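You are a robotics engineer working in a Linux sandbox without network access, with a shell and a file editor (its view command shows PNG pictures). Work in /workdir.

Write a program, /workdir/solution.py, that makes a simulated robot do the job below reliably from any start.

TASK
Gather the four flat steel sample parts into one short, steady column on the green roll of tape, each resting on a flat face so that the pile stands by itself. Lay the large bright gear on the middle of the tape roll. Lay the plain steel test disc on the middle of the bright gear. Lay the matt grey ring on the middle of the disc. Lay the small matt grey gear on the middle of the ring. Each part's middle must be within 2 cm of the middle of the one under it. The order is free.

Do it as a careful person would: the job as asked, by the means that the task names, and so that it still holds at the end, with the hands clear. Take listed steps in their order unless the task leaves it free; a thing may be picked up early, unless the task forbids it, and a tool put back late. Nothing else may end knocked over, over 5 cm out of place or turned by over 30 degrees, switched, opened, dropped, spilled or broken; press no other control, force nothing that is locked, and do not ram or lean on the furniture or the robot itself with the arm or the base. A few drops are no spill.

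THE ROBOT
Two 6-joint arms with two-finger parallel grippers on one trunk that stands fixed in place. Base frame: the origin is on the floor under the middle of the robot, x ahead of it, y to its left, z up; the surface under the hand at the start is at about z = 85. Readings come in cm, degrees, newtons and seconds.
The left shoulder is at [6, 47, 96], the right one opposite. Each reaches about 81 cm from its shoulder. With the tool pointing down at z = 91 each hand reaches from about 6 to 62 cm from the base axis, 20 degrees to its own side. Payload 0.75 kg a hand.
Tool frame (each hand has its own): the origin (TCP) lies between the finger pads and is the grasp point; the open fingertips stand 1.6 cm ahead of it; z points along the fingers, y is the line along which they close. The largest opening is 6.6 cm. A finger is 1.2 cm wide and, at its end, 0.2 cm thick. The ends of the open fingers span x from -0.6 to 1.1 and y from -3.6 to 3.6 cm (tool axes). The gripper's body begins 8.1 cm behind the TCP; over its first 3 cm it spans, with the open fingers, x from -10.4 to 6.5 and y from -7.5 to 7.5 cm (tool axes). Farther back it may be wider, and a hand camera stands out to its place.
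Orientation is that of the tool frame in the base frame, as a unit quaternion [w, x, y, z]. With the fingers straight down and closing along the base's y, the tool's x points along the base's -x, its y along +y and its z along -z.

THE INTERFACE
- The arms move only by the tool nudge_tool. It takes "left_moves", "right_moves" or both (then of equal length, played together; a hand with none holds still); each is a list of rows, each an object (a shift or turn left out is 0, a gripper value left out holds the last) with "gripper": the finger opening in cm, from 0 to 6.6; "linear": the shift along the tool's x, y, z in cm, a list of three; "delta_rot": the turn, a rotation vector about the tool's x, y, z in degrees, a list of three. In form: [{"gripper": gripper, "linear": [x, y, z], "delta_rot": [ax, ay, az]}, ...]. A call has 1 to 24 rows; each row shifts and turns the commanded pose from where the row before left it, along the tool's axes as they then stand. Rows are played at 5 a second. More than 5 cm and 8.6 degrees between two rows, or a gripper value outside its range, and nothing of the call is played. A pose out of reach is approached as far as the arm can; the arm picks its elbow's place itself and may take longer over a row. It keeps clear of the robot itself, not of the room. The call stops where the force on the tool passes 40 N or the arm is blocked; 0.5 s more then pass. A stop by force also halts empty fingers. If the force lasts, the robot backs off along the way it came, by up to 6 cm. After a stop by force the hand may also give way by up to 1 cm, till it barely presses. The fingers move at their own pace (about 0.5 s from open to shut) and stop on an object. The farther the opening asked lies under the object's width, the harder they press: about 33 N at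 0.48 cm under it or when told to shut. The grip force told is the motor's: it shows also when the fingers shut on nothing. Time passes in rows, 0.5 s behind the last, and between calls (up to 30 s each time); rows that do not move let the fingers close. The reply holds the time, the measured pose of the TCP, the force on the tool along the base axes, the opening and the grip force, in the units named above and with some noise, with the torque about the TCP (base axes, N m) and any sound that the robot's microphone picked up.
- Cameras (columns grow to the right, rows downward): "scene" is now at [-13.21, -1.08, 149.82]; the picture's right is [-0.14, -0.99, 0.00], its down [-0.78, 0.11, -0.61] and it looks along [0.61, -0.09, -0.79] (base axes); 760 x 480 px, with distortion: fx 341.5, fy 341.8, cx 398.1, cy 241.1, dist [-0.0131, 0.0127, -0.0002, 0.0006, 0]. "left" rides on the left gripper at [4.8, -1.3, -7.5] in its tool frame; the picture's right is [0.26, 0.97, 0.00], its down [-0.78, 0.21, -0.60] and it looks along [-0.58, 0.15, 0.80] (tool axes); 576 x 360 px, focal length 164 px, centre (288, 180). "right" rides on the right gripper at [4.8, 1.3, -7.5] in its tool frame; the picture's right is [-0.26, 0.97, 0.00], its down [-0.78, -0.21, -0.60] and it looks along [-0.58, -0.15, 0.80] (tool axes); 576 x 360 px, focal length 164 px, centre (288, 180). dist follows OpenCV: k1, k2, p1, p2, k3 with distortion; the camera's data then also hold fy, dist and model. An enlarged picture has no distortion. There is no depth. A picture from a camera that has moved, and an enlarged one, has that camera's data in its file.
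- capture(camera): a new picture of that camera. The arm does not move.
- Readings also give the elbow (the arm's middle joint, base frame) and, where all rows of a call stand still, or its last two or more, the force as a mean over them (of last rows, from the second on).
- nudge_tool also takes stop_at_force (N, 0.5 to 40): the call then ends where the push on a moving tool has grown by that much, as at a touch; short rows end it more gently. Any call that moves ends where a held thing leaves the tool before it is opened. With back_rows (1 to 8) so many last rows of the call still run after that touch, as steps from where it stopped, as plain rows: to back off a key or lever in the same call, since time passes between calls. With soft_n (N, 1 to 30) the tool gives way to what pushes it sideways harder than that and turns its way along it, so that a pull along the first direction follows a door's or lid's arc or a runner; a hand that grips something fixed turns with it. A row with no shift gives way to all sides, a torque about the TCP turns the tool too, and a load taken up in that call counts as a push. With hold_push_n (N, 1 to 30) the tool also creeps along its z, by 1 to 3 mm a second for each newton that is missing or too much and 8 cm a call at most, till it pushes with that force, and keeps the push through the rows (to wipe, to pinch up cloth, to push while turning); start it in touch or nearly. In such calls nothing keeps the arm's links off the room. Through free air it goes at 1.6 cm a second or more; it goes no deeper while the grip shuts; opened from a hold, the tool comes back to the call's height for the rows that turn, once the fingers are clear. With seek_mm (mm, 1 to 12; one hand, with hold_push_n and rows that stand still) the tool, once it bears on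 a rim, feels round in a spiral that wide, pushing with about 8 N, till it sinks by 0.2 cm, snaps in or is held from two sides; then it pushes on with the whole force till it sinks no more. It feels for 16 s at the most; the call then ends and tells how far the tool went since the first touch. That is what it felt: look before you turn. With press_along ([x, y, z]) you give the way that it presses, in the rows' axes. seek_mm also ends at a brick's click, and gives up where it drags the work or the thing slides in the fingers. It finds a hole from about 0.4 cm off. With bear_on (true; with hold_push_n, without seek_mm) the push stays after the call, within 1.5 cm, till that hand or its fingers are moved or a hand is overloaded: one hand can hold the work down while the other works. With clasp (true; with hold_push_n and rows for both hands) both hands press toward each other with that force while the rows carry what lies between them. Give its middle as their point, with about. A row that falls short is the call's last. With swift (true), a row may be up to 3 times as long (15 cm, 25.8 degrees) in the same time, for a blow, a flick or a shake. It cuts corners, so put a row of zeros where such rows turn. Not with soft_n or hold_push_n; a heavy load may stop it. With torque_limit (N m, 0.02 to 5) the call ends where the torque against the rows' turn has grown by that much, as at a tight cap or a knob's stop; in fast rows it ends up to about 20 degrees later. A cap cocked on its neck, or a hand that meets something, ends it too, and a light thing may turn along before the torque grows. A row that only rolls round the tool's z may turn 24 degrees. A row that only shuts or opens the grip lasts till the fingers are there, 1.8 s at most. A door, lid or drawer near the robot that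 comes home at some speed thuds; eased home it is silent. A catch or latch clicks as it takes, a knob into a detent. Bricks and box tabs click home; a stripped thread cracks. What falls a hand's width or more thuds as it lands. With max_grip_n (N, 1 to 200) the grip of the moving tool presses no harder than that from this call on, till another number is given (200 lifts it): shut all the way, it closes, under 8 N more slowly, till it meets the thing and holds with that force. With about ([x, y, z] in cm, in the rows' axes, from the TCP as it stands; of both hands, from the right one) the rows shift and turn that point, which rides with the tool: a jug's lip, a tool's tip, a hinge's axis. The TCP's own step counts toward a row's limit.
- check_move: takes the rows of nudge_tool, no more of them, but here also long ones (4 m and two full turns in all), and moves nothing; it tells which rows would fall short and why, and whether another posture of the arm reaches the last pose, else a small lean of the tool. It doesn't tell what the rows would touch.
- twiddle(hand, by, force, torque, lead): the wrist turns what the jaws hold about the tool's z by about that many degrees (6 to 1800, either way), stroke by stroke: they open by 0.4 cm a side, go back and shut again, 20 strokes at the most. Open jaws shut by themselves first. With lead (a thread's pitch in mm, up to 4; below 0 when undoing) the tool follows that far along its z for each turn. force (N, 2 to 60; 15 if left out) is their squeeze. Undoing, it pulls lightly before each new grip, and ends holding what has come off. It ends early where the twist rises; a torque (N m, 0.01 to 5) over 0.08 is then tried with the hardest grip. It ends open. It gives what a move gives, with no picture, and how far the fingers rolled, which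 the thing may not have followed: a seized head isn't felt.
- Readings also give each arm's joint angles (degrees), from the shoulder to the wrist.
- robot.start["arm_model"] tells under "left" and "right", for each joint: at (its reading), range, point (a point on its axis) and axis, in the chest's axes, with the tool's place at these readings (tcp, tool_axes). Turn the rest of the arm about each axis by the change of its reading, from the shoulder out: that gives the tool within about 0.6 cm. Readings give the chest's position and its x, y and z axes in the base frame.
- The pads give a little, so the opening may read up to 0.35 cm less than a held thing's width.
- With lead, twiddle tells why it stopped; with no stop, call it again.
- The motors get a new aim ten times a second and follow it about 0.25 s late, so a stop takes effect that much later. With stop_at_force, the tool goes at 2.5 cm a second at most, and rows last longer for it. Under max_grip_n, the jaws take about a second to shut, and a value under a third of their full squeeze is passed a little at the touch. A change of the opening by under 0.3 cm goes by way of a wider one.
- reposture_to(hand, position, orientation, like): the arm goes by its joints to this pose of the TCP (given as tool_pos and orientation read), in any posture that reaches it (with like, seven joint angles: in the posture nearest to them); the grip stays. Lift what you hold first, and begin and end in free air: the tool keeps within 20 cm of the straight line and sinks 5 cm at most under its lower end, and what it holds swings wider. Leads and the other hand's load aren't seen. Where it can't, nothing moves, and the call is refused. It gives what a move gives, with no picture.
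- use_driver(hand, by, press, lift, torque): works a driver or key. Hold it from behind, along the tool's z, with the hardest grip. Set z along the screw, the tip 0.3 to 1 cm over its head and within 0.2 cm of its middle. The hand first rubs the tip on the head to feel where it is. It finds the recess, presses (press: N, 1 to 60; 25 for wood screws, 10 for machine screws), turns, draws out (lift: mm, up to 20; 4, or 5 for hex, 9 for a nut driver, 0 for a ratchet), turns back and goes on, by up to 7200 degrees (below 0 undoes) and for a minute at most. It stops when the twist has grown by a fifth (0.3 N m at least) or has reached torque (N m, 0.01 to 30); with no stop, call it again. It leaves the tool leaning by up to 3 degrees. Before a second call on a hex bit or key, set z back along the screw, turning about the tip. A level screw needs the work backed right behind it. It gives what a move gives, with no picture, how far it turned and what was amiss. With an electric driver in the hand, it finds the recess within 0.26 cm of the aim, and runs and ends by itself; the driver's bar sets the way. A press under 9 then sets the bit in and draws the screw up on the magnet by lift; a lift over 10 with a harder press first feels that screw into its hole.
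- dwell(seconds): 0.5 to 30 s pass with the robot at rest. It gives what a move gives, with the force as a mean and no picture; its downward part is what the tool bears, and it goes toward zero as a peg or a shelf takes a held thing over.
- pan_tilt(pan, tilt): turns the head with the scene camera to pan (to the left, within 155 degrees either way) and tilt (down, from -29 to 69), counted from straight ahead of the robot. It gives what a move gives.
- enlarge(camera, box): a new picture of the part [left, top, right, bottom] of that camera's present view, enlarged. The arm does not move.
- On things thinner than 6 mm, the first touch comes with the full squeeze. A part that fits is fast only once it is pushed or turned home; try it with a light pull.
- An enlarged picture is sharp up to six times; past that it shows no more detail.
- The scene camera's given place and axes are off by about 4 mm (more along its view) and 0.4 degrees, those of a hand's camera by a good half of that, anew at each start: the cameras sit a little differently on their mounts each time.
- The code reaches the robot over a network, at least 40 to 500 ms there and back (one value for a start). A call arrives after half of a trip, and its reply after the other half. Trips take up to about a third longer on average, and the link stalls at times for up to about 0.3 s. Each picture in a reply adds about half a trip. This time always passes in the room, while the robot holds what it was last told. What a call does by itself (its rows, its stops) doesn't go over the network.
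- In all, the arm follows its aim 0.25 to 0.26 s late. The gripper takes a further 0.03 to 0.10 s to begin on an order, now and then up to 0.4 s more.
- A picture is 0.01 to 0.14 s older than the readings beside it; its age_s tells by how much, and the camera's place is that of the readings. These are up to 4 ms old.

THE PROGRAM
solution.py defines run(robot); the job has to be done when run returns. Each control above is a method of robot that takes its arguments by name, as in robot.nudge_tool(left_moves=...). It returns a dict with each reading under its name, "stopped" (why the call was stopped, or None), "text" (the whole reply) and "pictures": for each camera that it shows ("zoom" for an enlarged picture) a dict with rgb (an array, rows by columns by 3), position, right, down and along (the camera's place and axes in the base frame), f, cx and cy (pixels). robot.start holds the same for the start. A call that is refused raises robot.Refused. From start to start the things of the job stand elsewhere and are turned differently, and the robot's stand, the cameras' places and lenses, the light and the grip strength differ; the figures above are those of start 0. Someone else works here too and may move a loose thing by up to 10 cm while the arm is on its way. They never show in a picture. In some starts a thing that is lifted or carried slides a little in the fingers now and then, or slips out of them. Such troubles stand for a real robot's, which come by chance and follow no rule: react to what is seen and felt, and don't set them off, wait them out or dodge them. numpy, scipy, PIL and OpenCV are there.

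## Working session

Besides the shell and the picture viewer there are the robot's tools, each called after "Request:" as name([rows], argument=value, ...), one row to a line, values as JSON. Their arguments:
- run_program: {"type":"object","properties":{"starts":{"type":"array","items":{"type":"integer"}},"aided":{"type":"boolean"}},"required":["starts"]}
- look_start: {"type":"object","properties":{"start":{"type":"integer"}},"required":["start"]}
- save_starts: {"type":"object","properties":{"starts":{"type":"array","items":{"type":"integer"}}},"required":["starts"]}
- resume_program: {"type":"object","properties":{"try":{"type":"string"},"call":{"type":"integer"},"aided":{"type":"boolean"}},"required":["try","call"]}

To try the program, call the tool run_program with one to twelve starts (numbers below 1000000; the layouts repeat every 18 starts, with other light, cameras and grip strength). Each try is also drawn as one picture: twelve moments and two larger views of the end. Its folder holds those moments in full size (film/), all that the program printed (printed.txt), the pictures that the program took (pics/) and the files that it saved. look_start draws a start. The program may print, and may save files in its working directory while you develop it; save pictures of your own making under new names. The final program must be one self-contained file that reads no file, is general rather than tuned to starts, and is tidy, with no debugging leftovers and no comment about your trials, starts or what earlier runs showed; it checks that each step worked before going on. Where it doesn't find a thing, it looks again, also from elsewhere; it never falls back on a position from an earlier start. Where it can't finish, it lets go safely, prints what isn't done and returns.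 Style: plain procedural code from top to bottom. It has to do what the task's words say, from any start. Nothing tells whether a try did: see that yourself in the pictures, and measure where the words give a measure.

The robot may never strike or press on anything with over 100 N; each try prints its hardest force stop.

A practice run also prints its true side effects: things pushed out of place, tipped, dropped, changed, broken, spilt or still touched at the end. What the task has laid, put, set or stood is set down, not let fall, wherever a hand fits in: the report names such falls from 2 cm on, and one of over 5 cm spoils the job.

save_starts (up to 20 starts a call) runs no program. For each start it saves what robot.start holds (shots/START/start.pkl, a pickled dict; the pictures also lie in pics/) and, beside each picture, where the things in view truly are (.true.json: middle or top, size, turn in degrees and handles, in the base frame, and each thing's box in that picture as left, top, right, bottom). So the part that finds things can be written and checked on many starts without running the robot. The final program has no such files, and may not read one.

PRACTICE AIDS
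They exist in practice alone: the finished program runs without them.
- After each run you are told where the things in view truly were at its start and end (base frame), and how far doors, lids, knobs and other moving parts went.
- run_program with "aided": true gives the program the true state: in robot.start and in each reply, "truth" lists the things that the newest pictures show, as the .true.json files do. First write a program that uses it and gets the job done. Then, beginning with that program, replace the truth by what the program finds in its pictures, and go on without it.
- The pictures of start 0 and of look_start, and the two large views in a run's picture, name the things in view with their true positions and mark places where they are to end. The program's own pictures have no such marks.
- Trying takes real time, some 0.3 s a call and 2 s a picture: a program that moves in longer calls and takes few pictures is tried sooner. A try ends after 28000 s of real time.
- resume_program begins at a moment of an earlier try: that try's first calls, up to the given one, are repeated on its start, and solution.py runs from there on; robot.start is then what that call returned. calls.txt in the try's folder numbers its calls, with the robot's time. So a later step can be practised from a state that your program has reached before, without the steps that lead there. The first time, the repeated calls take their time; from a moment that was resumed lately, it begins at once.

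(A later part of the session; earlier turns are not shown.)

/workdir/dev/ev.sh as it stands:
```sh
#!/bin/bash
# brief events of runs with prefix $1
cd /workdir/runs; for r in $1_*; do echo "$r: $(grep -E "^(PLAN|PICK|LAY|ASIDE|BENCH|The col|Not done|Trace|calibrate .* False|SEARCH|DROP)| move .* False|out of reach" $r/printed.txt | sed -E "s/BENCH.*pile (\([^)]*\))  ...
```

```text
  #129 move left True to [40.   44.18 99.  ] err [0.03 0.   0.05] rot [-0.6 -0.2  0. ] elbow 126 w=6.56
BENCH #135 tape [50.53 -0.93 86.9 ] pile (1, 2, 3, 4) m=1.46 top [-0.01 -0.14  3.7 ] edge 29.5 [] 
      TRUE it[50.0, -1.0, 85.9]/0 bg[50.0, -1.0, 87.4]/0 td[50.1, -1.0, 88.1]/0 mr[49.9, -1.1, 89.0]/0 mg[49.9, -1.1, 90.1]/0
The column stands on the tape.
.                                                                                                                                                                                                                                                                                                                                                                                                                                                                                                                                                                                                                                                                                                                                                                                                                                                                                                                                                                                                                                                                                                                                                                                                                                                                                                                                                                                                                                                                                                                                                                                                                                                                                                                   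                                                                                                                                                                                                                                                                                                                                                                                                                                                                 .

start 35: the program ran to its end; ended at 169 s after 120 calls; force stops 0; side effects: none; picture: runs/014_start35/film.png
truly, at the start (base frame, cm): bright gear middle [50.5, -29.2, 85.5], turned 47.0 degrees; insulating tape middle [50.0, -6.0, 85.9], turned -90.0 degrees; test disc middle [34.0, -14.6, 85.2], turned 70.0 degrees; matt ring middle [45.2, 17.5, 85.6], turned 153.0 degrees; matt gear middle [32.3, 7.7, 85.5], turned 25.0 degrees; finished parts tray middle [61.3, 11.0, 86.1], turned -90.0 degrees; nut middle [60.0, -16.0, 85.4], turned -90.0 degrees
truly, at the end (base frame, cm): bright gear middle [50.0, -6.0, 87.4], turned 68.0 degrees; insulating tape middle [50.0, -6.0, 85.9], turned -90.0 degrees; test disc middle [50.1, -6.0, 88.1], turned 66.0 degrees; matt ring middle [50.0, -5.9, 89.0], turned 141.0 degrees; matt gear middle [50.3, -6.0, 90.1], turned 5.0 degrees; raw parts tray middle [61.5, 40.0, 86.1], turned -90.0 degrees; test disc tray middle [63.5, -41.0, 85.9], turned -90.0 degrees; nail brush middle [60.0, 62.0, 86.7], turned -10.0 degrees; reject tray middle [63.0, -65.0, 86.5], turned -90.0 degrees; nut middle [60.0, -16.0, 85.4], turned -90.0 degrees; pressure knob middle [60.5, 80.0, 99.3], turned to 240.0 degrees (shut 0.0, open 320.0); finished parts tray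 middle [61.3, 11.0, 86.1], turned -90.0 degrees; stop button middle [83.3, -41.5, 92.5], slid to -0.0 (shut 0.0, open 0.4); zero count button middle [83.3, -48.5, 92.5], slid to -0.0 (shut 0.0, open 0.4); rubber stamp middle [63.0, -80.0, 88.9], turned -82.0 degrees
truly, parts that move: stop button slides from 0 (shut) to 4 (open) mm: -0 at the start, -0 to -0 on the way, -0 at the end; zero count button slides from 0 (shut) to 4 (open) mm: -0 at the start, -0 to -0 on the way, -0 at the end; pressure knob turns from 0 (shut) to 320 (open) degrees: 240 at the start, 240 to 240 on the way, 240 at the end; start button slides from 0 (shut) to 4 (open) mm: -0 at the start, -0 to -0 on the way, -0 at the end; main switch turns from 0 (shut) to 90 (open) degrees: 90 at the start, 90 to 90 on the way, 90 at the end; time dial turns from 0 (shut) to 135 (open) degrees: 45 at the start, 45 to 45 on the way, 45 at the end
=6.59 g=0.0 F=[3.0, 3.2, 0.8] []
  #114 move right True to [ 40.   -44.17  99.  ] err [-0.09  0.03  0.19] rot [ 0.1 -0.3  0.2] elbow 124 w=6.59
BENCH #120 tape [50.11 -5.87 86.9 ] pile (1, 2, 3, 4) m=1.38 top [0.29 0.03 3.7 ] edge 30.5 [] 
      TRUE it[50.0, -6.0, 85.9]/0 bg[50.0, -6.0, 87.4]/0 td[50.1, -6.0, 88.1]/0 mr[50.0, -5.9, 89.0]/0 mg[50.3, -6.0, 90.1]/0
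The column stands on the tape.
.                                                                                                                                                                                                                                                                                                                                                                                                                                                                                                                                                                                                                                                                                                                                                                                                                                                                                                                                                                                                                                                                                                                                                                                                                                                                                                                                                                                                                                                                                                                                                                                                                                                                                                                                                                                                                                                                                                                                                                                                                                                                                                                                                                                    .

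start 36: the program ran to its end; ended at 212 s after 145 calls; force stops 0; side effects: none; picture: runs/014_start36/film.png
truly, at the start (base frame, cm): bright gear middle [48.7, -24.6, 85.5], turned 124.0 degrees; insulating tape middle [45.0, -6.0, 85.9], turned -90.0 degrees; test disc middle [37.4, -10.8, 85.2], turned -55.0 degrees; matt ring middle [30.7, 22.4, 85.6], turned -148.0 degrees; matt gear middle [32.0, 14.8, 85.5], turned 25.0 degrees; nut middle [55.0, -16.0, 85.4], turned -90.0 degrees; finished parts tray middle [56.3, 11.0, 86.1], turned -90.0 degrees; test disc tray middle [58.5, -41.0, 85.9], turned -90.0 degrees
truly, at the end (base frame, cm): bright gear middle [45.1, -5.8, 87.4], turned 142.0 degrees; insulating tape middle [45.0, -6.0, 85.9], turned -90.0 degrees; test disc middle [45.2, -5.8, 88.1], turned -57.0 degrees; matt ring middle [44.9, -5.8, 89.0], turned -166.0 degrees; matt gear middle [44.9, -5.8, 90.1], turned 14.0 degrees; raw parts tray middle [56.5, 40.0, 86.1], turned -90.0 degrees; test disc tray middle [58.5, -41.0, 85.9], turned -90.0 degrees; nail brush middle [55.0, 62.0, 86.7], turned -10.0 degrees; reject tray middle [58.0, -65.0, 86.5], turned -90.0 degrees; nut middle [55.0, -16.0, 85.4], turned -90.0 degrees; stop button middle [78.3, -41.5, 92.5], slid to -0.0 (shut 0.0, open 0.4); zero count button middle [78.3, -48.5, 92.5], slid to -0.0 (shut 0.0, open 0.4); finished parts tray middle [56.3, 11.0, 86.1], turned -90.0 degrees; start button middle [78.3, -34.5, 92.5], slid to -0.0 (shut 0.0, open 0.4); cell lamp switch middle [78.2, -55.5, 92.7], turned to 90.0 degrees (shut 0.0, open 90.0); rubber stamp middle [58.0, -80.0, 88.9], turned -82.0 degrees
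truly, parts that move: pressure knob turns from 0 (shut) to 320 (open) degrees: 240 at the start, 240 to 240 on the way, 240 at the end; stop button slides from 0 (shut) to 4 (open) mm: -0 at the start, -0 to -0 on the way, -0 at the end; zero count button slides from 0 (shut) to 4 (open) mm: -0 at the start, -0 to -0 on the way, -0 at the end; start button slides from 0 (shut) to 4 (open) mm: -0 at the start, -0 to -0 on the way, -0 at the end; cell lamp switch turns from 0 (shut) to 90 (open) degrees: 90 at the start, 90 to 90 on the way, 90 at the end; main switch turns from 0 (shut) to 90 (open) degrees: 90 at the start, 90 to 90 on the way, 90 at the end; time dial turns from 0 (shut) to 135 (open) degrees: 45 at the start, 45 to 45 on the way, 45 at the end; reset button slides from 0 (shut) to 4 (open) mm: -0 at the start, -0 to -0 on the way, -0 at the end
6.61 g=0.1 F=[-5.1, 7.3, -6.0] []
  #139 move left True to [40.   44.18 99.  ] err [-0.34  0.09 -0.05] rot [-1.6  0.2 -0.2] elbow 124 w=6.61
BENCH #145 tape [44.31 -5.89 86.9 ] pile (1, 2, 3, 4) m=1.36 top [-0.22  0.25  3.7 ] edge 25.0 [] 
      TRUE it[45.0, -6.0, 85.9]/0 bg[45.1, -5.8, 87.4]/0 td[45.2, -5.8, 88.1]/0 mr[44.9, -5.8, 89.0]/0 mg[44.9, -5.8, 90.1]/0
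The column stands on the tape.
.                                                                                                                                                                                                                                                                                                                                                                                                                                                                                                                                                                                                                                                                                                                                                                                                                                                                                                                                                                                                                                                                                                                                                                                                                                                                                                                                                                                                                                                                                                                                                                                                                                                                                                                                                                                                                                                                                                                                                                                                                                                                                                                                                                                    .

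start 37: the program ran to its end; ended at 275 s after 175 calls; force stops 0; side effects: none; picture: runs/014_start37/film.png
truly, at the start (base frame, cm): bright gear middle [42.9, -25.2, 85.5], turned -27.0 degrees; insulating tape middle [45.0, -1.0, 85.9], turned -90.0 degrees; test disc middle [44.9, -11.0, 85.2], turned -111.0 degrees; matt ring middle [43.2, 19.7, 85.6], turned 90.0 degrees; matt gear middle [31.0, 5.1, 85.5], turned -118.0 degrees; finished parts tray middle [56.3, 16.0, 86.1], turned -90.0 degrees; nut middle [55.0, -11.0, 85.4], turned -90.0 degrees; test disc tray middle [58.5, -36.0, 85.9], turned -90.0 degrees; raw parts tray middle [56.5, 45.0, 86.1], turned -90.0 degrees
truly, at the end (base frame, cm): bright gear middle [45.0, -0.9, 87.4], turned -97.0 degrees; insulating tape middle [45.0, -1.0, 85.9], turned -90.0 degrees; test disc middle [45.1, -1.2, 88.1], turned -104.0 degrees; matt ring middle [44.9, -1.0, 89.0], turned 75.0 degrees; matt gear middle [45.1, -1.0, 90.1], turned -131.0 degrees; raw parts tray middle [56.5, 45.0, 86.1], turned -90.0 degrees; test disc tray middle [58.5, -36.0, 85.9], turned -90.0 degrees; reject tray middle [58.0, -60.0, 86.5], turned -90.0 degrees; nail brush middle [55.0, 67.0, 86.7], turned -10.0 degrees; finished parts tray middle [56.3, 16.0, 86.1], turned -90.0 degrees; rubber stamp middle [58.0, -75.0, 88.9], turned -82.0 degrees; zero count button middle [78.4, -43.5, 92.5], slid to -0.0 (shut 0.0, open 0.4); cell lamp switch middle [78.2, -50.5, 92.7], turned to 90.0 degrees (shut 0.0, open 90.0); nut middle [55.0, -11.0, 85.4], turned -90.0 degrees; stop button middle [78.4, -36.5, 92.5], slid to -0.0 (shut 0.0, open 0.4); reset button middle [78.4, -57.5, 92.5], slid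 to -0.0 (shut 0.0, open 0.4)
truly, parts that move: zero count button slides from 0 (shut) to 4 (open) mm: -0 at the start, -0 to -0 on the way, -0 at the end; cell lamp switch turns from 0 (shut) to 90 (open) degrees: 90 at the start, 90 to 90 on the way, 90 at the end; stop button slides from 0 (shut) to 4 (open) mm: -0 at the start, -0 to -0 on the way, -0 at the end; start button slides from 0 (shut) to 4 (open) mm: -0 at the start, -0 to -0 on the way, -0 at the end; reset button slides from 0 (shut) to 4 (open) mm: -0 at the start, -0 to -0 on the way, -0 at the end; main switch turns from 0 (shut) to 90 (open) degrees: 90 at the start, 90 to 90 on the way, 90 at the end; time dial turns from 0 (shut) to 135 (open) degrees: 45 at the start, 45 to 45 on the way, 45 at the end; pressure knob turns from 0 (shut) to 320 (open) degrees: 240 at the start, 240 to 240 on the way, 240 at the end
8 g=0.0 F=[4.5, 4.0, -1.0] []
  #169 move right True to [ 40.   -44.19  99.  ] err [-0.13 -0.25  0.34] rot [ 1.7 -0.3 -0. ] elbow 127 w=6.58
BENCH #175 tape [44.99 -1.21 86.9 ] pile (1, 2, 3, 4) m=1.42 top [ 0.15 -0.03  3.7 ] edge 25.0 [] 
      TRUE it[45.0, -1.0, 85.9]/0 bg[45.0, -0.9, 87.4]/0 td[45.1, -1.2, 88.1]/0 mr[44.9, -1.0, 89.0]/0 mg[45.1, -1.0, 90.1]/0
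The column stands on the tape.
.                                                                                                                                                                                                                                                                                                                                                                                                                                                                                                                                                                                                                                                                                                                                                                                                                                                                                                                                                                                                                                                                                                                                                                                                                                                                                                                                                                                                                                                                                                                                                                                                                                                                                                                                                                                                                                                                                                                                                                                                                                                                                                                                                                                    .

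start 38: the program ran to its end; ended at 179 s after 117 calls; force stops 0; side effects: none; picture: runs/014_start38/film.png
truly, at the start (base frame, cm): bright gear middle [27.3, -27.6, 85.5], turned -174.0 degrees; insulating tape middle [45.0, -6.0, 85.9], turned -90.0 degrees; test disc middle [42.2, -21.1, 85.2], turned 172.0 degrees; matt ring middle [36.9, 18.2, 85.6], turned 61.0 degrees; matt gear middle [33.5, -13.7, 85.5], turned 171.0 degrees; finished parts tray middle [56.3, 11.0, 86.1], turned -90.0 degrees; nut middle [55.0, -16.0, 85.4], turned -90.0 degrees; test disc tray middle [58.5, -41.0, 85.9], turned -90.0 degrees; raw parts tray middle [56.5, 40.0, 86.1], turned -90.0 degrees
truly, at the end (base frame, cm): bright gear middle [45.0, -6.1, 87.4], turned -170.0 degrees; insulating tape middle [45.0, -6.0, 85.9], turned -90.0 degrees; test disc middle [45.2, -5.9, 88.1], turned -177.0 degrees; matt ring middle [45.0, -5.7, 89.0], turned 60.0 degrees; matt gear middle [45.1, -5.9, 90.1], turned 166.0 degrees; raw parts tray middle [56.5, 40.0, 86.1], turned -90.0 degrees; test disc tray middle [58.5, -41.0, 85.9], turned -90.0 degrees; nail brush middle [55.0, 62.0, 86.7], turned -10.0 degrees; reject tray middle [58.0, -65.0, 86.5], turned -90.0 degrees; nut middle [55.0, -16.0, 85.4], turned -90.0 degrees; stop button middle [78.4, -41.5, 92.5], slid to -0.0 (shut 0.0, open 0.4); zero count button middle [78.4, -48.5, 92.5], slid to -0.0 (shut 0.0, open 0.4); finished parts tray middle [56.3, 11.0, 86.1], turned -90.0 degrees; start button middle [78.4, -34.5, 92.5], slid to -0.0 (shut 0.0, open 0.4); cell lamp switch middle [78.2, -55.5, 92.7], turned to 90.0 degrees (shut 0.0, open 90.0); rubber stamp middle [58.0, -80.0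, 88.9], turned -82.0 degrees
truly, parts that move: pressure knob turns from 0 (shut) to 320 (open) degrees: 240 at the start, 240 to 240 on the way, 240 at the end; stop button slides from 0 (shut) to 4 (open) mm: -0 at the start, -0 to -0 on the way, -0 at the end; zero count button slides from 0 (shut) to 4 (open) mm: -0 at the start, -0 to -0 on the way, -0 at the end; start button slides from 0 (shut) to 4 (open) mm: -0 at the start, -0 to -0 on the way, -0 at the end; cell lamp switch turns from 0 (shut) to 90 (open) degrees: 90 at the start, 90 to 90 on the way, 90 at the end; main switch turns from 0 (shut) to 90 (open) degrees: 90 at the start, 90 to 90 on the way, 90 at the end; reset button slides from 0 (shut) to 4 (open) mm: -0 at the start, -0 to -0 on the way, -0 at the end; time dial turns from 0 (shut) to 135 (open) degrees: 45 at the start, 45 to 45 on the way, 45 at the end
6.57 g=0.0 F=[1.6, 0.0, -1.2] []
  #111 move right True to [ 40.   -44.18  99.  ] err [ 0.01  0.06 -0.07] rot [ 0.3 -0.1  0.2] elbow 125 w=6.57
BENCH #117 tape [44.71 -6.61 86.9 ] pile (1, 2, 3, 4) m=1.48 top [0.01 0.16 3.7 ] edge 25.5 [] 
      TRUE it[45.0, -6.0, 85.9]/0 bg[45.0, -6.1, 87.4]/0 td[45.2, -5.9, 88.1]/0 mr[45.0, -5.7, 89.0]/0 mg[45.1, -5.9, 90.1]/0
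The column stands on the tape.
.                                                                                                                                                                                                                                                                                                                                                                                                                                                                                                                                                                                                                                                                                                                                                                                                                                                                                                                                                                                                                                                                                                                                                                                                                                                                                                                                                                                                                                                                                                                                                                                                                                                                                                                                                                                                                                                                                                                                                                                                                                                                                                                                                                                    .

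start 39: the program ran to its end; ended at 204 s after 149 calls; force stops 0; side effects: none; picture: runs/014_start39/film.png
truly, at the start (base frame, cm): bright gear middle [39.9, -22.2, 85.5], turned 10.0 degrees; insulating tape middle [50.0, -1.0, 85.9], turned -90.0 degrees; test disc middle [44.5, -15.2, 85.2], turned 52.0 degrees; matt ring middle [36.4, 19.2, 85.6], turned 146.0 degrees; matt gear middle [42.1, 4.5, 85.5], turned 83.0 degrees; nut middle [60.0, -11.0, 85.4], turned -90.0 degrees; finished parts tray middle [61.3, 16.0, 86.1], turned -90.0 degrees; test disc tray middle [63.5, -36.0, 85.9], turned -90.0 degrees
truly, at the end (base frame, cm): bright gear middle [50.1, -1.0, 87.4], turned 26.0 degrees; insulating tape middle [50.0, -1.0, 85.9], turned -90.0 degrees; test disc middle [50.1, -1.0, 88.1], turned 55.0 degrees; matt ring middle [50.1, -1.1, 89.0], turned 152.0 degrees; matt gear middle [50.1, -1.0, 90.1], turned 84.0 degrees; raw parts tray middle [61.5, 45.0, 86.1], turned -90.0 degrees; test disc tray middle [63.5, -36.0, 85.9], turned -90.0 degrees; reject tray middle [63.0, -60.0, 86.5], turned -90.0 degrees; nail brush middle [60.0, 67.0, 86.7], turned -10.0 degrees; finished parts tray middle [61.3, 16.0, 86.1], turned -90.0 degrees; rubber stamp middle [63.0, -75.0, 88.9], turned -82.0 degrees; nut middle [60.0, -11.0, 85.4], turned -90.0 degrees; zero count button middle [83.4, -43.5, 92.5], slid to -0.0 (shut 0.0, open 0.4); cell lamp switch middle [83.2, -50.5, 92.7], turned to 90.0 degrees (shut 0.0, open 90.0); stop button middle [83.4, -36.5, 92.5], slid to -0.0 (shut 0.0, open 0.4)
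truly, parts that move: zero count button slides from 0 (shut) to 4 (open) mm: -0 at the start, -0 to -0 on the way, -0 at the end; cell lamp switch turns from 0 (shut) to 90 (open) degrees: 90 at the start, 90 to 90 on the way, 90 at the end; stop button slides from 0 (shut) to 4 (open) mm: -0 at the start, -0 to -0 on the way, -0 at the end; start button slides from 0 (shut) to 4 (open) mm: -0 at the start, -0 to -0 on the way, -0 at the end; top tool cabinet drawer slides from 0 (shut) to 375 (open) mm: 0 at the start, 0 to 0 on the way, 0 at the end
t w=6.62 g=0.1 F=[8.2, 7.0, 2.1] []
  #143 move right True to [ 40.   -44.17  99.  ] err [0.11 0.01 0.09] rot [-0.   0.1  0.3] elbow 121 w=6.62
BENCH #149 tape [50.72 -1.53 86.9 ] pile (1, 2, 3, 4) m=1.44 top [0.07 0.03 3.7 ] edge 31.0 [] 
      TRUE it[50.0, -1.0, 85.9]/0 bg[50.1, -1.0, 87.4]/0 td[50.1, -1.0, 88.1]/0 mr[50.1, -1.1, 89.0]/0 mg[50.1, -1.0, 90.1]/0
The column stands on the tape.
.                                                                                                                                                                                                                                                                                                                                                                                                                                                                                                                                                                                                                                                                                                                                                                                                                                                                                                                                                                                                                                                                                                                                                                                                                                                                                                                                                                                                                                                                                                  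                                                                                                                                                                                                                                                                                                                                                                                                                                                                                                                                                                                                                                                                                  .

start 40: the program ran to its end; ended at 181 s after 114 calls; force stops 0; side effects: none; picture: runs/014_start40/film.png
truly, at the start (base frame, cm): bright gear middle [28.8, -15.1, 85.5], turned 175.0 degrees; insulating tape middle [45.0, -1.0, 85.9], turned -90.0 degrees; test disc middle [28.7, 1.0, 85.2], turned 169.0 degrees; matt ring middle [43.4, 20.9, 85.6], turned 141.0 degrees; matt gear middle [37.5, 6.3, 85.5], turned 165.0 degrees; nut middle [55.0, -11.0, 85.4], turned -90.0 degrees; finished parts tray middle [56.3, 16.0, 86.1], turned -90.0 degrees; test disc tray middle [58.5, -36.0, 85.9], turned -90.0 degrees; raw parts tray middle [56.5, 45.0, 86.1], turned -90.0 degrees
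truly, at the end (base frame, cm): bright gear middle [44.8, -0.9, 87.4], turned 171.0 degrees; insulating tape middle [45.0, -1.0, 85.9], turned -90.0 degrees; test disc middle [44.9, -0.8, 88.1], turned 154.0 degrees; matt ring middle [44.9, -0.7, 89.0], turned 126.0 degrees; matt gear middle [44.9, -1.0, 90.1], turned 167.0 degrees; raw parts tray middle [56.5, 45.0, 86.1], turned -90.0 degrees; test disc tray middle [58.5, -36.0, 85.9], turned -90.0 degrees; reject tray middle [58.0, -60.0, 86.5], turned -90.0 degrees; nail brush middle [55.0, 67.0, 86.7], turned -10.0 degrees; finished parts tray middle [56.3, 16.0, 86.1], turned -90.0 degrees; rubber stamp middle [58.0, -75.0, 88.9], turned -82.0 degrees; zero count button middle [78.4, -43.5, 92.5], slid to -0.0 (shut 0.0, open 0.4); nut middle [55.0, -11.0, 85.4], turned -90.0 degrees; cell lamp switch middle [78.2, -50.5, 92.7], turned to 90.0 degrees (shut 0.0, open 90.0); stop button middle [78.4, -36.5, 92.5], slid to -0.0 (shut 0.0, open 0.4); reset button middle [78.4, -57.5, 92.5], slid to -0.0 (shut 0.0, open 0.4)
truly, parts that move: pressure knob turns from 0 (shut) to 320 (open) degrees: 240 at the start, 240 to 240 on the way, 240 at the end; zero count button slides from 0 (shut) to 4 (open) mm: -0 at the start, -0 to -0 on the way, -0 at the end; cell lamp switch turns from 0 (shut) to 90 (open) degrees: 90 at the start, 90 to 90 on the way, 90 at the end; stop button slides from 0 (shut) to 4 (open) mm: -0 at the start, -0 to -0 on the way, -0 at the end; reset button slides from 0 (shut) to 4 (open) mm: -0 at the start, -0 to -0 on the way, -0 at the end; start button slides from 0 (shut) to 4 (open) mm: -0 at the start, -0 to -0 on the way, -0 at the end; top tool cabinet drawer slides from 0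 (shut) to 375 (open) mm: 0 at the start, 0 to 0 on the way, 0 at the end
6.56 g=0.1 F=[3.0, -3.0, -0.8] []
  #108 move left True to [40.   44.18 99.  ] err [ 0.18 -0.3   0.02] rot [-0.3  0.2 -0. ] elbow 122 w=6.56
BENCH #114 tape [44.58 -0.89 86.9 ] pile (1, 2, 3, 4) m=1.43 top [-0.2   0.02  3.7 ] edge 25.5 [] 
      TRUE it[45.0, -1.0, 85.9]/0 bg[44.8, -0.9, 87.4]/0 td[44.9, -0.8, 88.1]/0 mr[44.9, -0.7, 89.0]/0 mg[44.9, -1.0, 90.1]/0
The column stands on the tape.
.                                                                                                                                                                                                                                                                                                                                                                                                                                                                                                                                                                                                                                                                                                                                                                                                                                                                                                                                                                                                                                                                                                                                                                                                                                                                                                                                                                                                                                                                                                                                                                                                                                                                                                                                                                                                                                                                                                                                                                                                        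                                                                                                                                                                            .

start 41: the program ran to its end; ended at 261 s after 164 calls; force stops 0; side effects: none; picture: runs/014_start41/film.png
truly, at the start (base frame, cm): bright gear middle [38.8, -21.3, 85.5], turned 123.0 degrees; insulating tape middle [45.0, -1.0, 85.9], turned -90.0 degrees; test disc middle [29.8, -2.6, 85.2], turned -87.0 degrees; matt ring middle [34.8, 23.0, 85.6], turned 150.0 degrees; matt gear middle [27.1, 11.9, 85.5], turned 130.0 degrees; finished parts tray middle [56.3, 16.0, 86.1], turned -90.0 degrees; nut middle [55.0, -11.0, 85.4], turned -90.0 degrees; raw parts tray middle [56.5, 45.0, 86.1], turned -90.0 degrees; test disc tray middle [58.5, -36.0, 85.9], turned -90.0 degrees
truly, at the end (base frame, cm): bright gear middle [45.1, -0.9, 87.4], turned 131.0 degrees; insulating tape middle [45.0, -1.0, 85.9], turned -90.0 degrees; test disc middle [44.9, -0.9, 88.1], turned -102.0 degrees; matt ring middle [44.6, -0.8, 89.0], turned 150.0 degrees; matt gear middle [44.8, -0.8, 90.1], turned 113.0 degrees; raw parts tray middle [56.5, 45.0, 86.1], turned -90.0 degrees; test disc tray middle [58.5, -36.0, 85.9], turned -90.0 degrees; reject tray middle [58.0, -60.0, 86.5], turned -90.0 degrees; nail brush middle [55.0, 67.0, 86.7], turned -10.0 degrees; finished parts tray middle [56.3, 16.0, 86.1], turned -90.0 degrees; rubber stamp middle [58.0, -75.0, 88.9], turned -82.0 degrees; zero count button middle [78.4, -43.5, 92.5], slid to -0.0 (shut 0.0, open 0.4); nut middle [55.0, -11.0, 85.4], turned -90.0 degrees; cell lamp switch middle [78.2, -50.5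, 92.7], turned to 90.0 degrees (shut 0.0, open 90.0); stop button middle [78.4, -36.5, 92.5], slid to -0.0 (shut 0.0, open 0.4); reset button middle [78.4, -57.5, 92.5], slid to -0.0 (shut 0.0, open 0.4)
truly, parts that move: zero count button slides from 0 (shut) to 4 (open) mm: -0 at the start, -0 to -0 on the way, -0 at the end; cell lamp switch turns from 0 (shut) to 90 (open) degrees: 90 at the start, 90 to 90 on the way, 90 at the end; stop button slides from 0 (shut) to 4 (open) mm: -0 at the start, -0 to -0 on the way, -0 at the end; reset button slides from 0 (shut) to 4 (open) mm: -0 at the start, -0 to -0 on the way, -0 at the end; start button slides from 0 (shut) to 4 (open) mm: -0 at the start, -0 to -0 on the way, -0 at the end; pressure knob turns from 0 (shut) to 320 (open) degrees: 240 at the start, 240 to 240 on the way, 240 at the end; top tool cabinet drawer slides from 0 (shut) to 375 (open) mm: 0 at the start, 0 to 0 on the way, 0 at the end
6.58 g=0.1 F=[0.1, 1.3, -0.7] []
  #158 move right True to [ 40.   -44.16  99.  ] err [-0.14  0.04 -0.46] rot [0.6 0.3 0. ] elbow 126 w=6.58
BENCH #164 tape [45.54 -1.56 86.9 ] pile (1, 2, 3, 4) m=1.51 top [-0.21  0.22  3.7 ] edge 26.0 [] 
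      TRUE it[45.0, -1.0, 85.9]/0 bg[45.1, -0.9, 87.4]/0 td[44.9, -0.9, 88.1]/0 mr[44.6, -0.8, 89.0]/0 mg[44.8, -0.8, 90.1]/0
The column stands on the tape.
.                                                                                                                                                                                                                                                                                                                                                                                                                                                                                                                                                                                                                                                                                                                                                                                                                                                                                                                                                                                                                                                                                                                                                                                                                                                                                                                                                                                                                                                                                                                                                                                                                                                                                                                                                                                                                                                                                                                                                                                                                                                                                                                                                                                    .
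```

```bash
cd /workdir/dev; ./ev.sh 014 | sed -E 's/ (left|right)( swing -?[0-9]+ lean [0-9]+)? room [0-9.]+ pick laid/ ok/g; s/The column stands on the tape./DONE/'; python3 stats.py 014
```

```text
014_start30: | [] m=1.69 gear ok | [1] m=1.61 disc ok | [1 2] m=1.30 ring ok | [1 2 3] m=1.56 gear ok | [1 2 3 4] m=1.54 DONE 
014_start31: | [] m=1.66 gear right room 8.67 PICK None | [] m=1.65 gear ok | [1] m=1.60 disc ok | [1 2] m=1.37 ring ok | [1 2 3] m=1.37 gear ok | [1 2 3 4] m=1.38 DONE 
014_start32: | [] m=1.80 gear right room 3.94 PICK None | [] m=1.80 gear ok | [1] m=1.57 disc ok | [1 2] m=1.28 ring ok | [1 2 3] m=1.50 gear ok | [1 2 3 4] m=1.50 DONE 
014_start33: | [] m=1.77 gear right room 8.45 PICK None | [] m=1.76 gear ok | [1] m=1.50 disc right room 6.3 pick STOP LAY False | [1] m=1.49 disc ok | [1 2] m=1.27 ring ok | [1 2 3] m=1.33 gear ok | [1 2 3 4] m=1.24 DONE 
014_start34: | [] m=1.73 gear ok | [1] m=1.33 disc ok | [1 2] m=1.29 ring ok | [1 2 3] m=1.42 gear right swing 0 lean 34 room 5.53 PICK None | [1 2 3] m=1.41 gear ok | [1 2 3 4] m=1.46 DONE 
014_start35: | [] m=1.85 gear ok | [1] m=1.44 disc ok | [1 2] m=1.18 ring ok | [1 2 3] m=1.43 gear ok | [1 2 3 4] m=1.38 DONE 
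014_start36: | [] m=1.54 gear ok | [1] m=1.60 disc ok | [1 2] m=1.31 ring ok | [1 2 3] m=1.36 gear left swing 0 lean 38 room 12.42 pick STOP LAY False | [1 2 3] m=1.36 gear ok | [1 2 3 4] m=1.36 DONE 
014_start37: | [] m=1.84 gear right room 7.97 pick STOP LAY False | [] m=1.84 SEARCH close 9 [44.7 -14.3 86.3] 10 gear right swing 30 lean 28 room 2.25 pick ASIDE [ 38. -20.  85.] | [] m=1.83 gear ok | [1] m=1.42 disc ok | [1 2] m=1.33 ring ok | [1 2 3] m=1.44 gear ok | [1 2 3 4] m=1.42 DONE 
014_start38: | [] m=1.56 gear ok | [1] m=1.70 disc ok | [1 2] m=1.29 ring ok | [1 2 3] m=1.40 gear ok | [1 2 3 4] m=1.48 DONE 
014_start39: | [] m=1.84 gear ok | [1] m=1.66 disc ok | [1 2] m=1.29 ring left swing 0 lean 40 room 11.39 pick STOP LAY False | [1 2] m=1.30 ring ok | [1 2 3] m=1.47 gear ok | [1 2 3 4] m=1.44 DONE 
014_start40: | [] m=1.49 gear ok | [1] m=1.62 disc ok | [1 2] m=1.18 ring ok | [1 2 3] m=1.38 gear ok | [1 2 3 4] m=1.43 DONE 
014_start41: | [] m=1.82 gear ok | [1] m=1.64 disc ok | [1 2] m=1.36 ring left swing 0 lean 30 room 6.24 pick STOP LAY False | [1 2] m=1.35 ring ok | [1 2 3] m=1.51 gear right swing 0 lean 30 room 10.36 pick STOP LAY False | [1 2 3] m=1.52 gear ok | [1 2 3 4] m=1.51 DONE 
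014_start31 28 pick gear [ 0.13  0.27 -0.01] 3.2 0.67
014_start37 15 pick gear [-0.29  0.16  0.04] 3.8 0.66
014_start38 77 held ring [ 0.24 -0.41  0.02] 1.4 0.59
014_start39 15 pick gear [ 0.34 -0.08 -0.05] 3.5 0.69
arrive gap   48 [1.45 1.59 1.92 2.3  2.73 2.92 3.3 ]
held d       172 [0.03 0.04 0.06 0.1  0.18 0.29 0.48]
held q disc  38 [0.61 0.62 0.64 0.71 0.76 0.78 0.8 ]
held q gear  89 [0.54 0.56 0.61 0.7  0.76 0.77 0.78]
held q ring  45 [0.55 0.56 0.59 0.63 0.67 0.69 0.7 ]
held tilt    172 [0.   0.   0.   0.36 1.67 2.33 2.91]
margin0      17 [1.49 1.5  1.55 1.77 1.84 1.84 1.85]
margin1      13 [1.33 1.35 1.42 1.6  1.66 1.69 1.7 ]
margin2      14 [1.18 1.18 1.21 1.29 1.36 1.37 1.37]
margin3      15 [1.33 1.34 1.36 1.42 1.52 1.55 1.56]
margin4      12 [1.24 1.26 1.36 1.43 1.51 1.54 1.54]
pick q disc  75 [0.53 0.53 0.62 0.75 0.82 0.85 0.85]
pick q gear  146 [0.04 0.17 0.66 0.75 0.79 0.82 0.82]
pick q ring  71 [0.63 0.63 0.65 0.71 0.75 0.76 0.76]
pick1 dxy    58 [0.14 0.18 0.43 0.77 1.31 1.6  1.7 ]
pick1 dz     58 [-1.01 -0.73 -0.63  0.01  0.31  0.61  0.79]
pick1 tilt   58 [0.06 0.17 0.25 1.51 2.62 4.12 5.9 ]
pickN dxy    230 [0.   0.   0.01 0.03 0.13 0.27 0.36]
pickN dz     230 [-0.13 -0.08 -0.04  0.    0.04  0.09  0.1 ]
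pickN tilt   230 [0.01 0.02 0.03 0.13 1.04 2.23 3.83]
tape q       172 [0.64 0.69 0.72 0.77 0.81 0.83 0.84]
tape1 dxy    48 [0.07 0.12 0.32 0.73 1.27 1.58 1.75]
tape1 dz     48 [-0.18 -0.17 -0.12 -0.01  0.08  0.21  0.61]
tape1 tilt   48 [0.17 0.19 0.31 0.59 1.2  1.4  2.66]
tapeN d      124 [0.01 0.01 0.02 0.03 0.07 0.1  0.11]
tapeN tilt   124 [0.   0.01 0.03 0.08 0.16 0.2  0.36]
```

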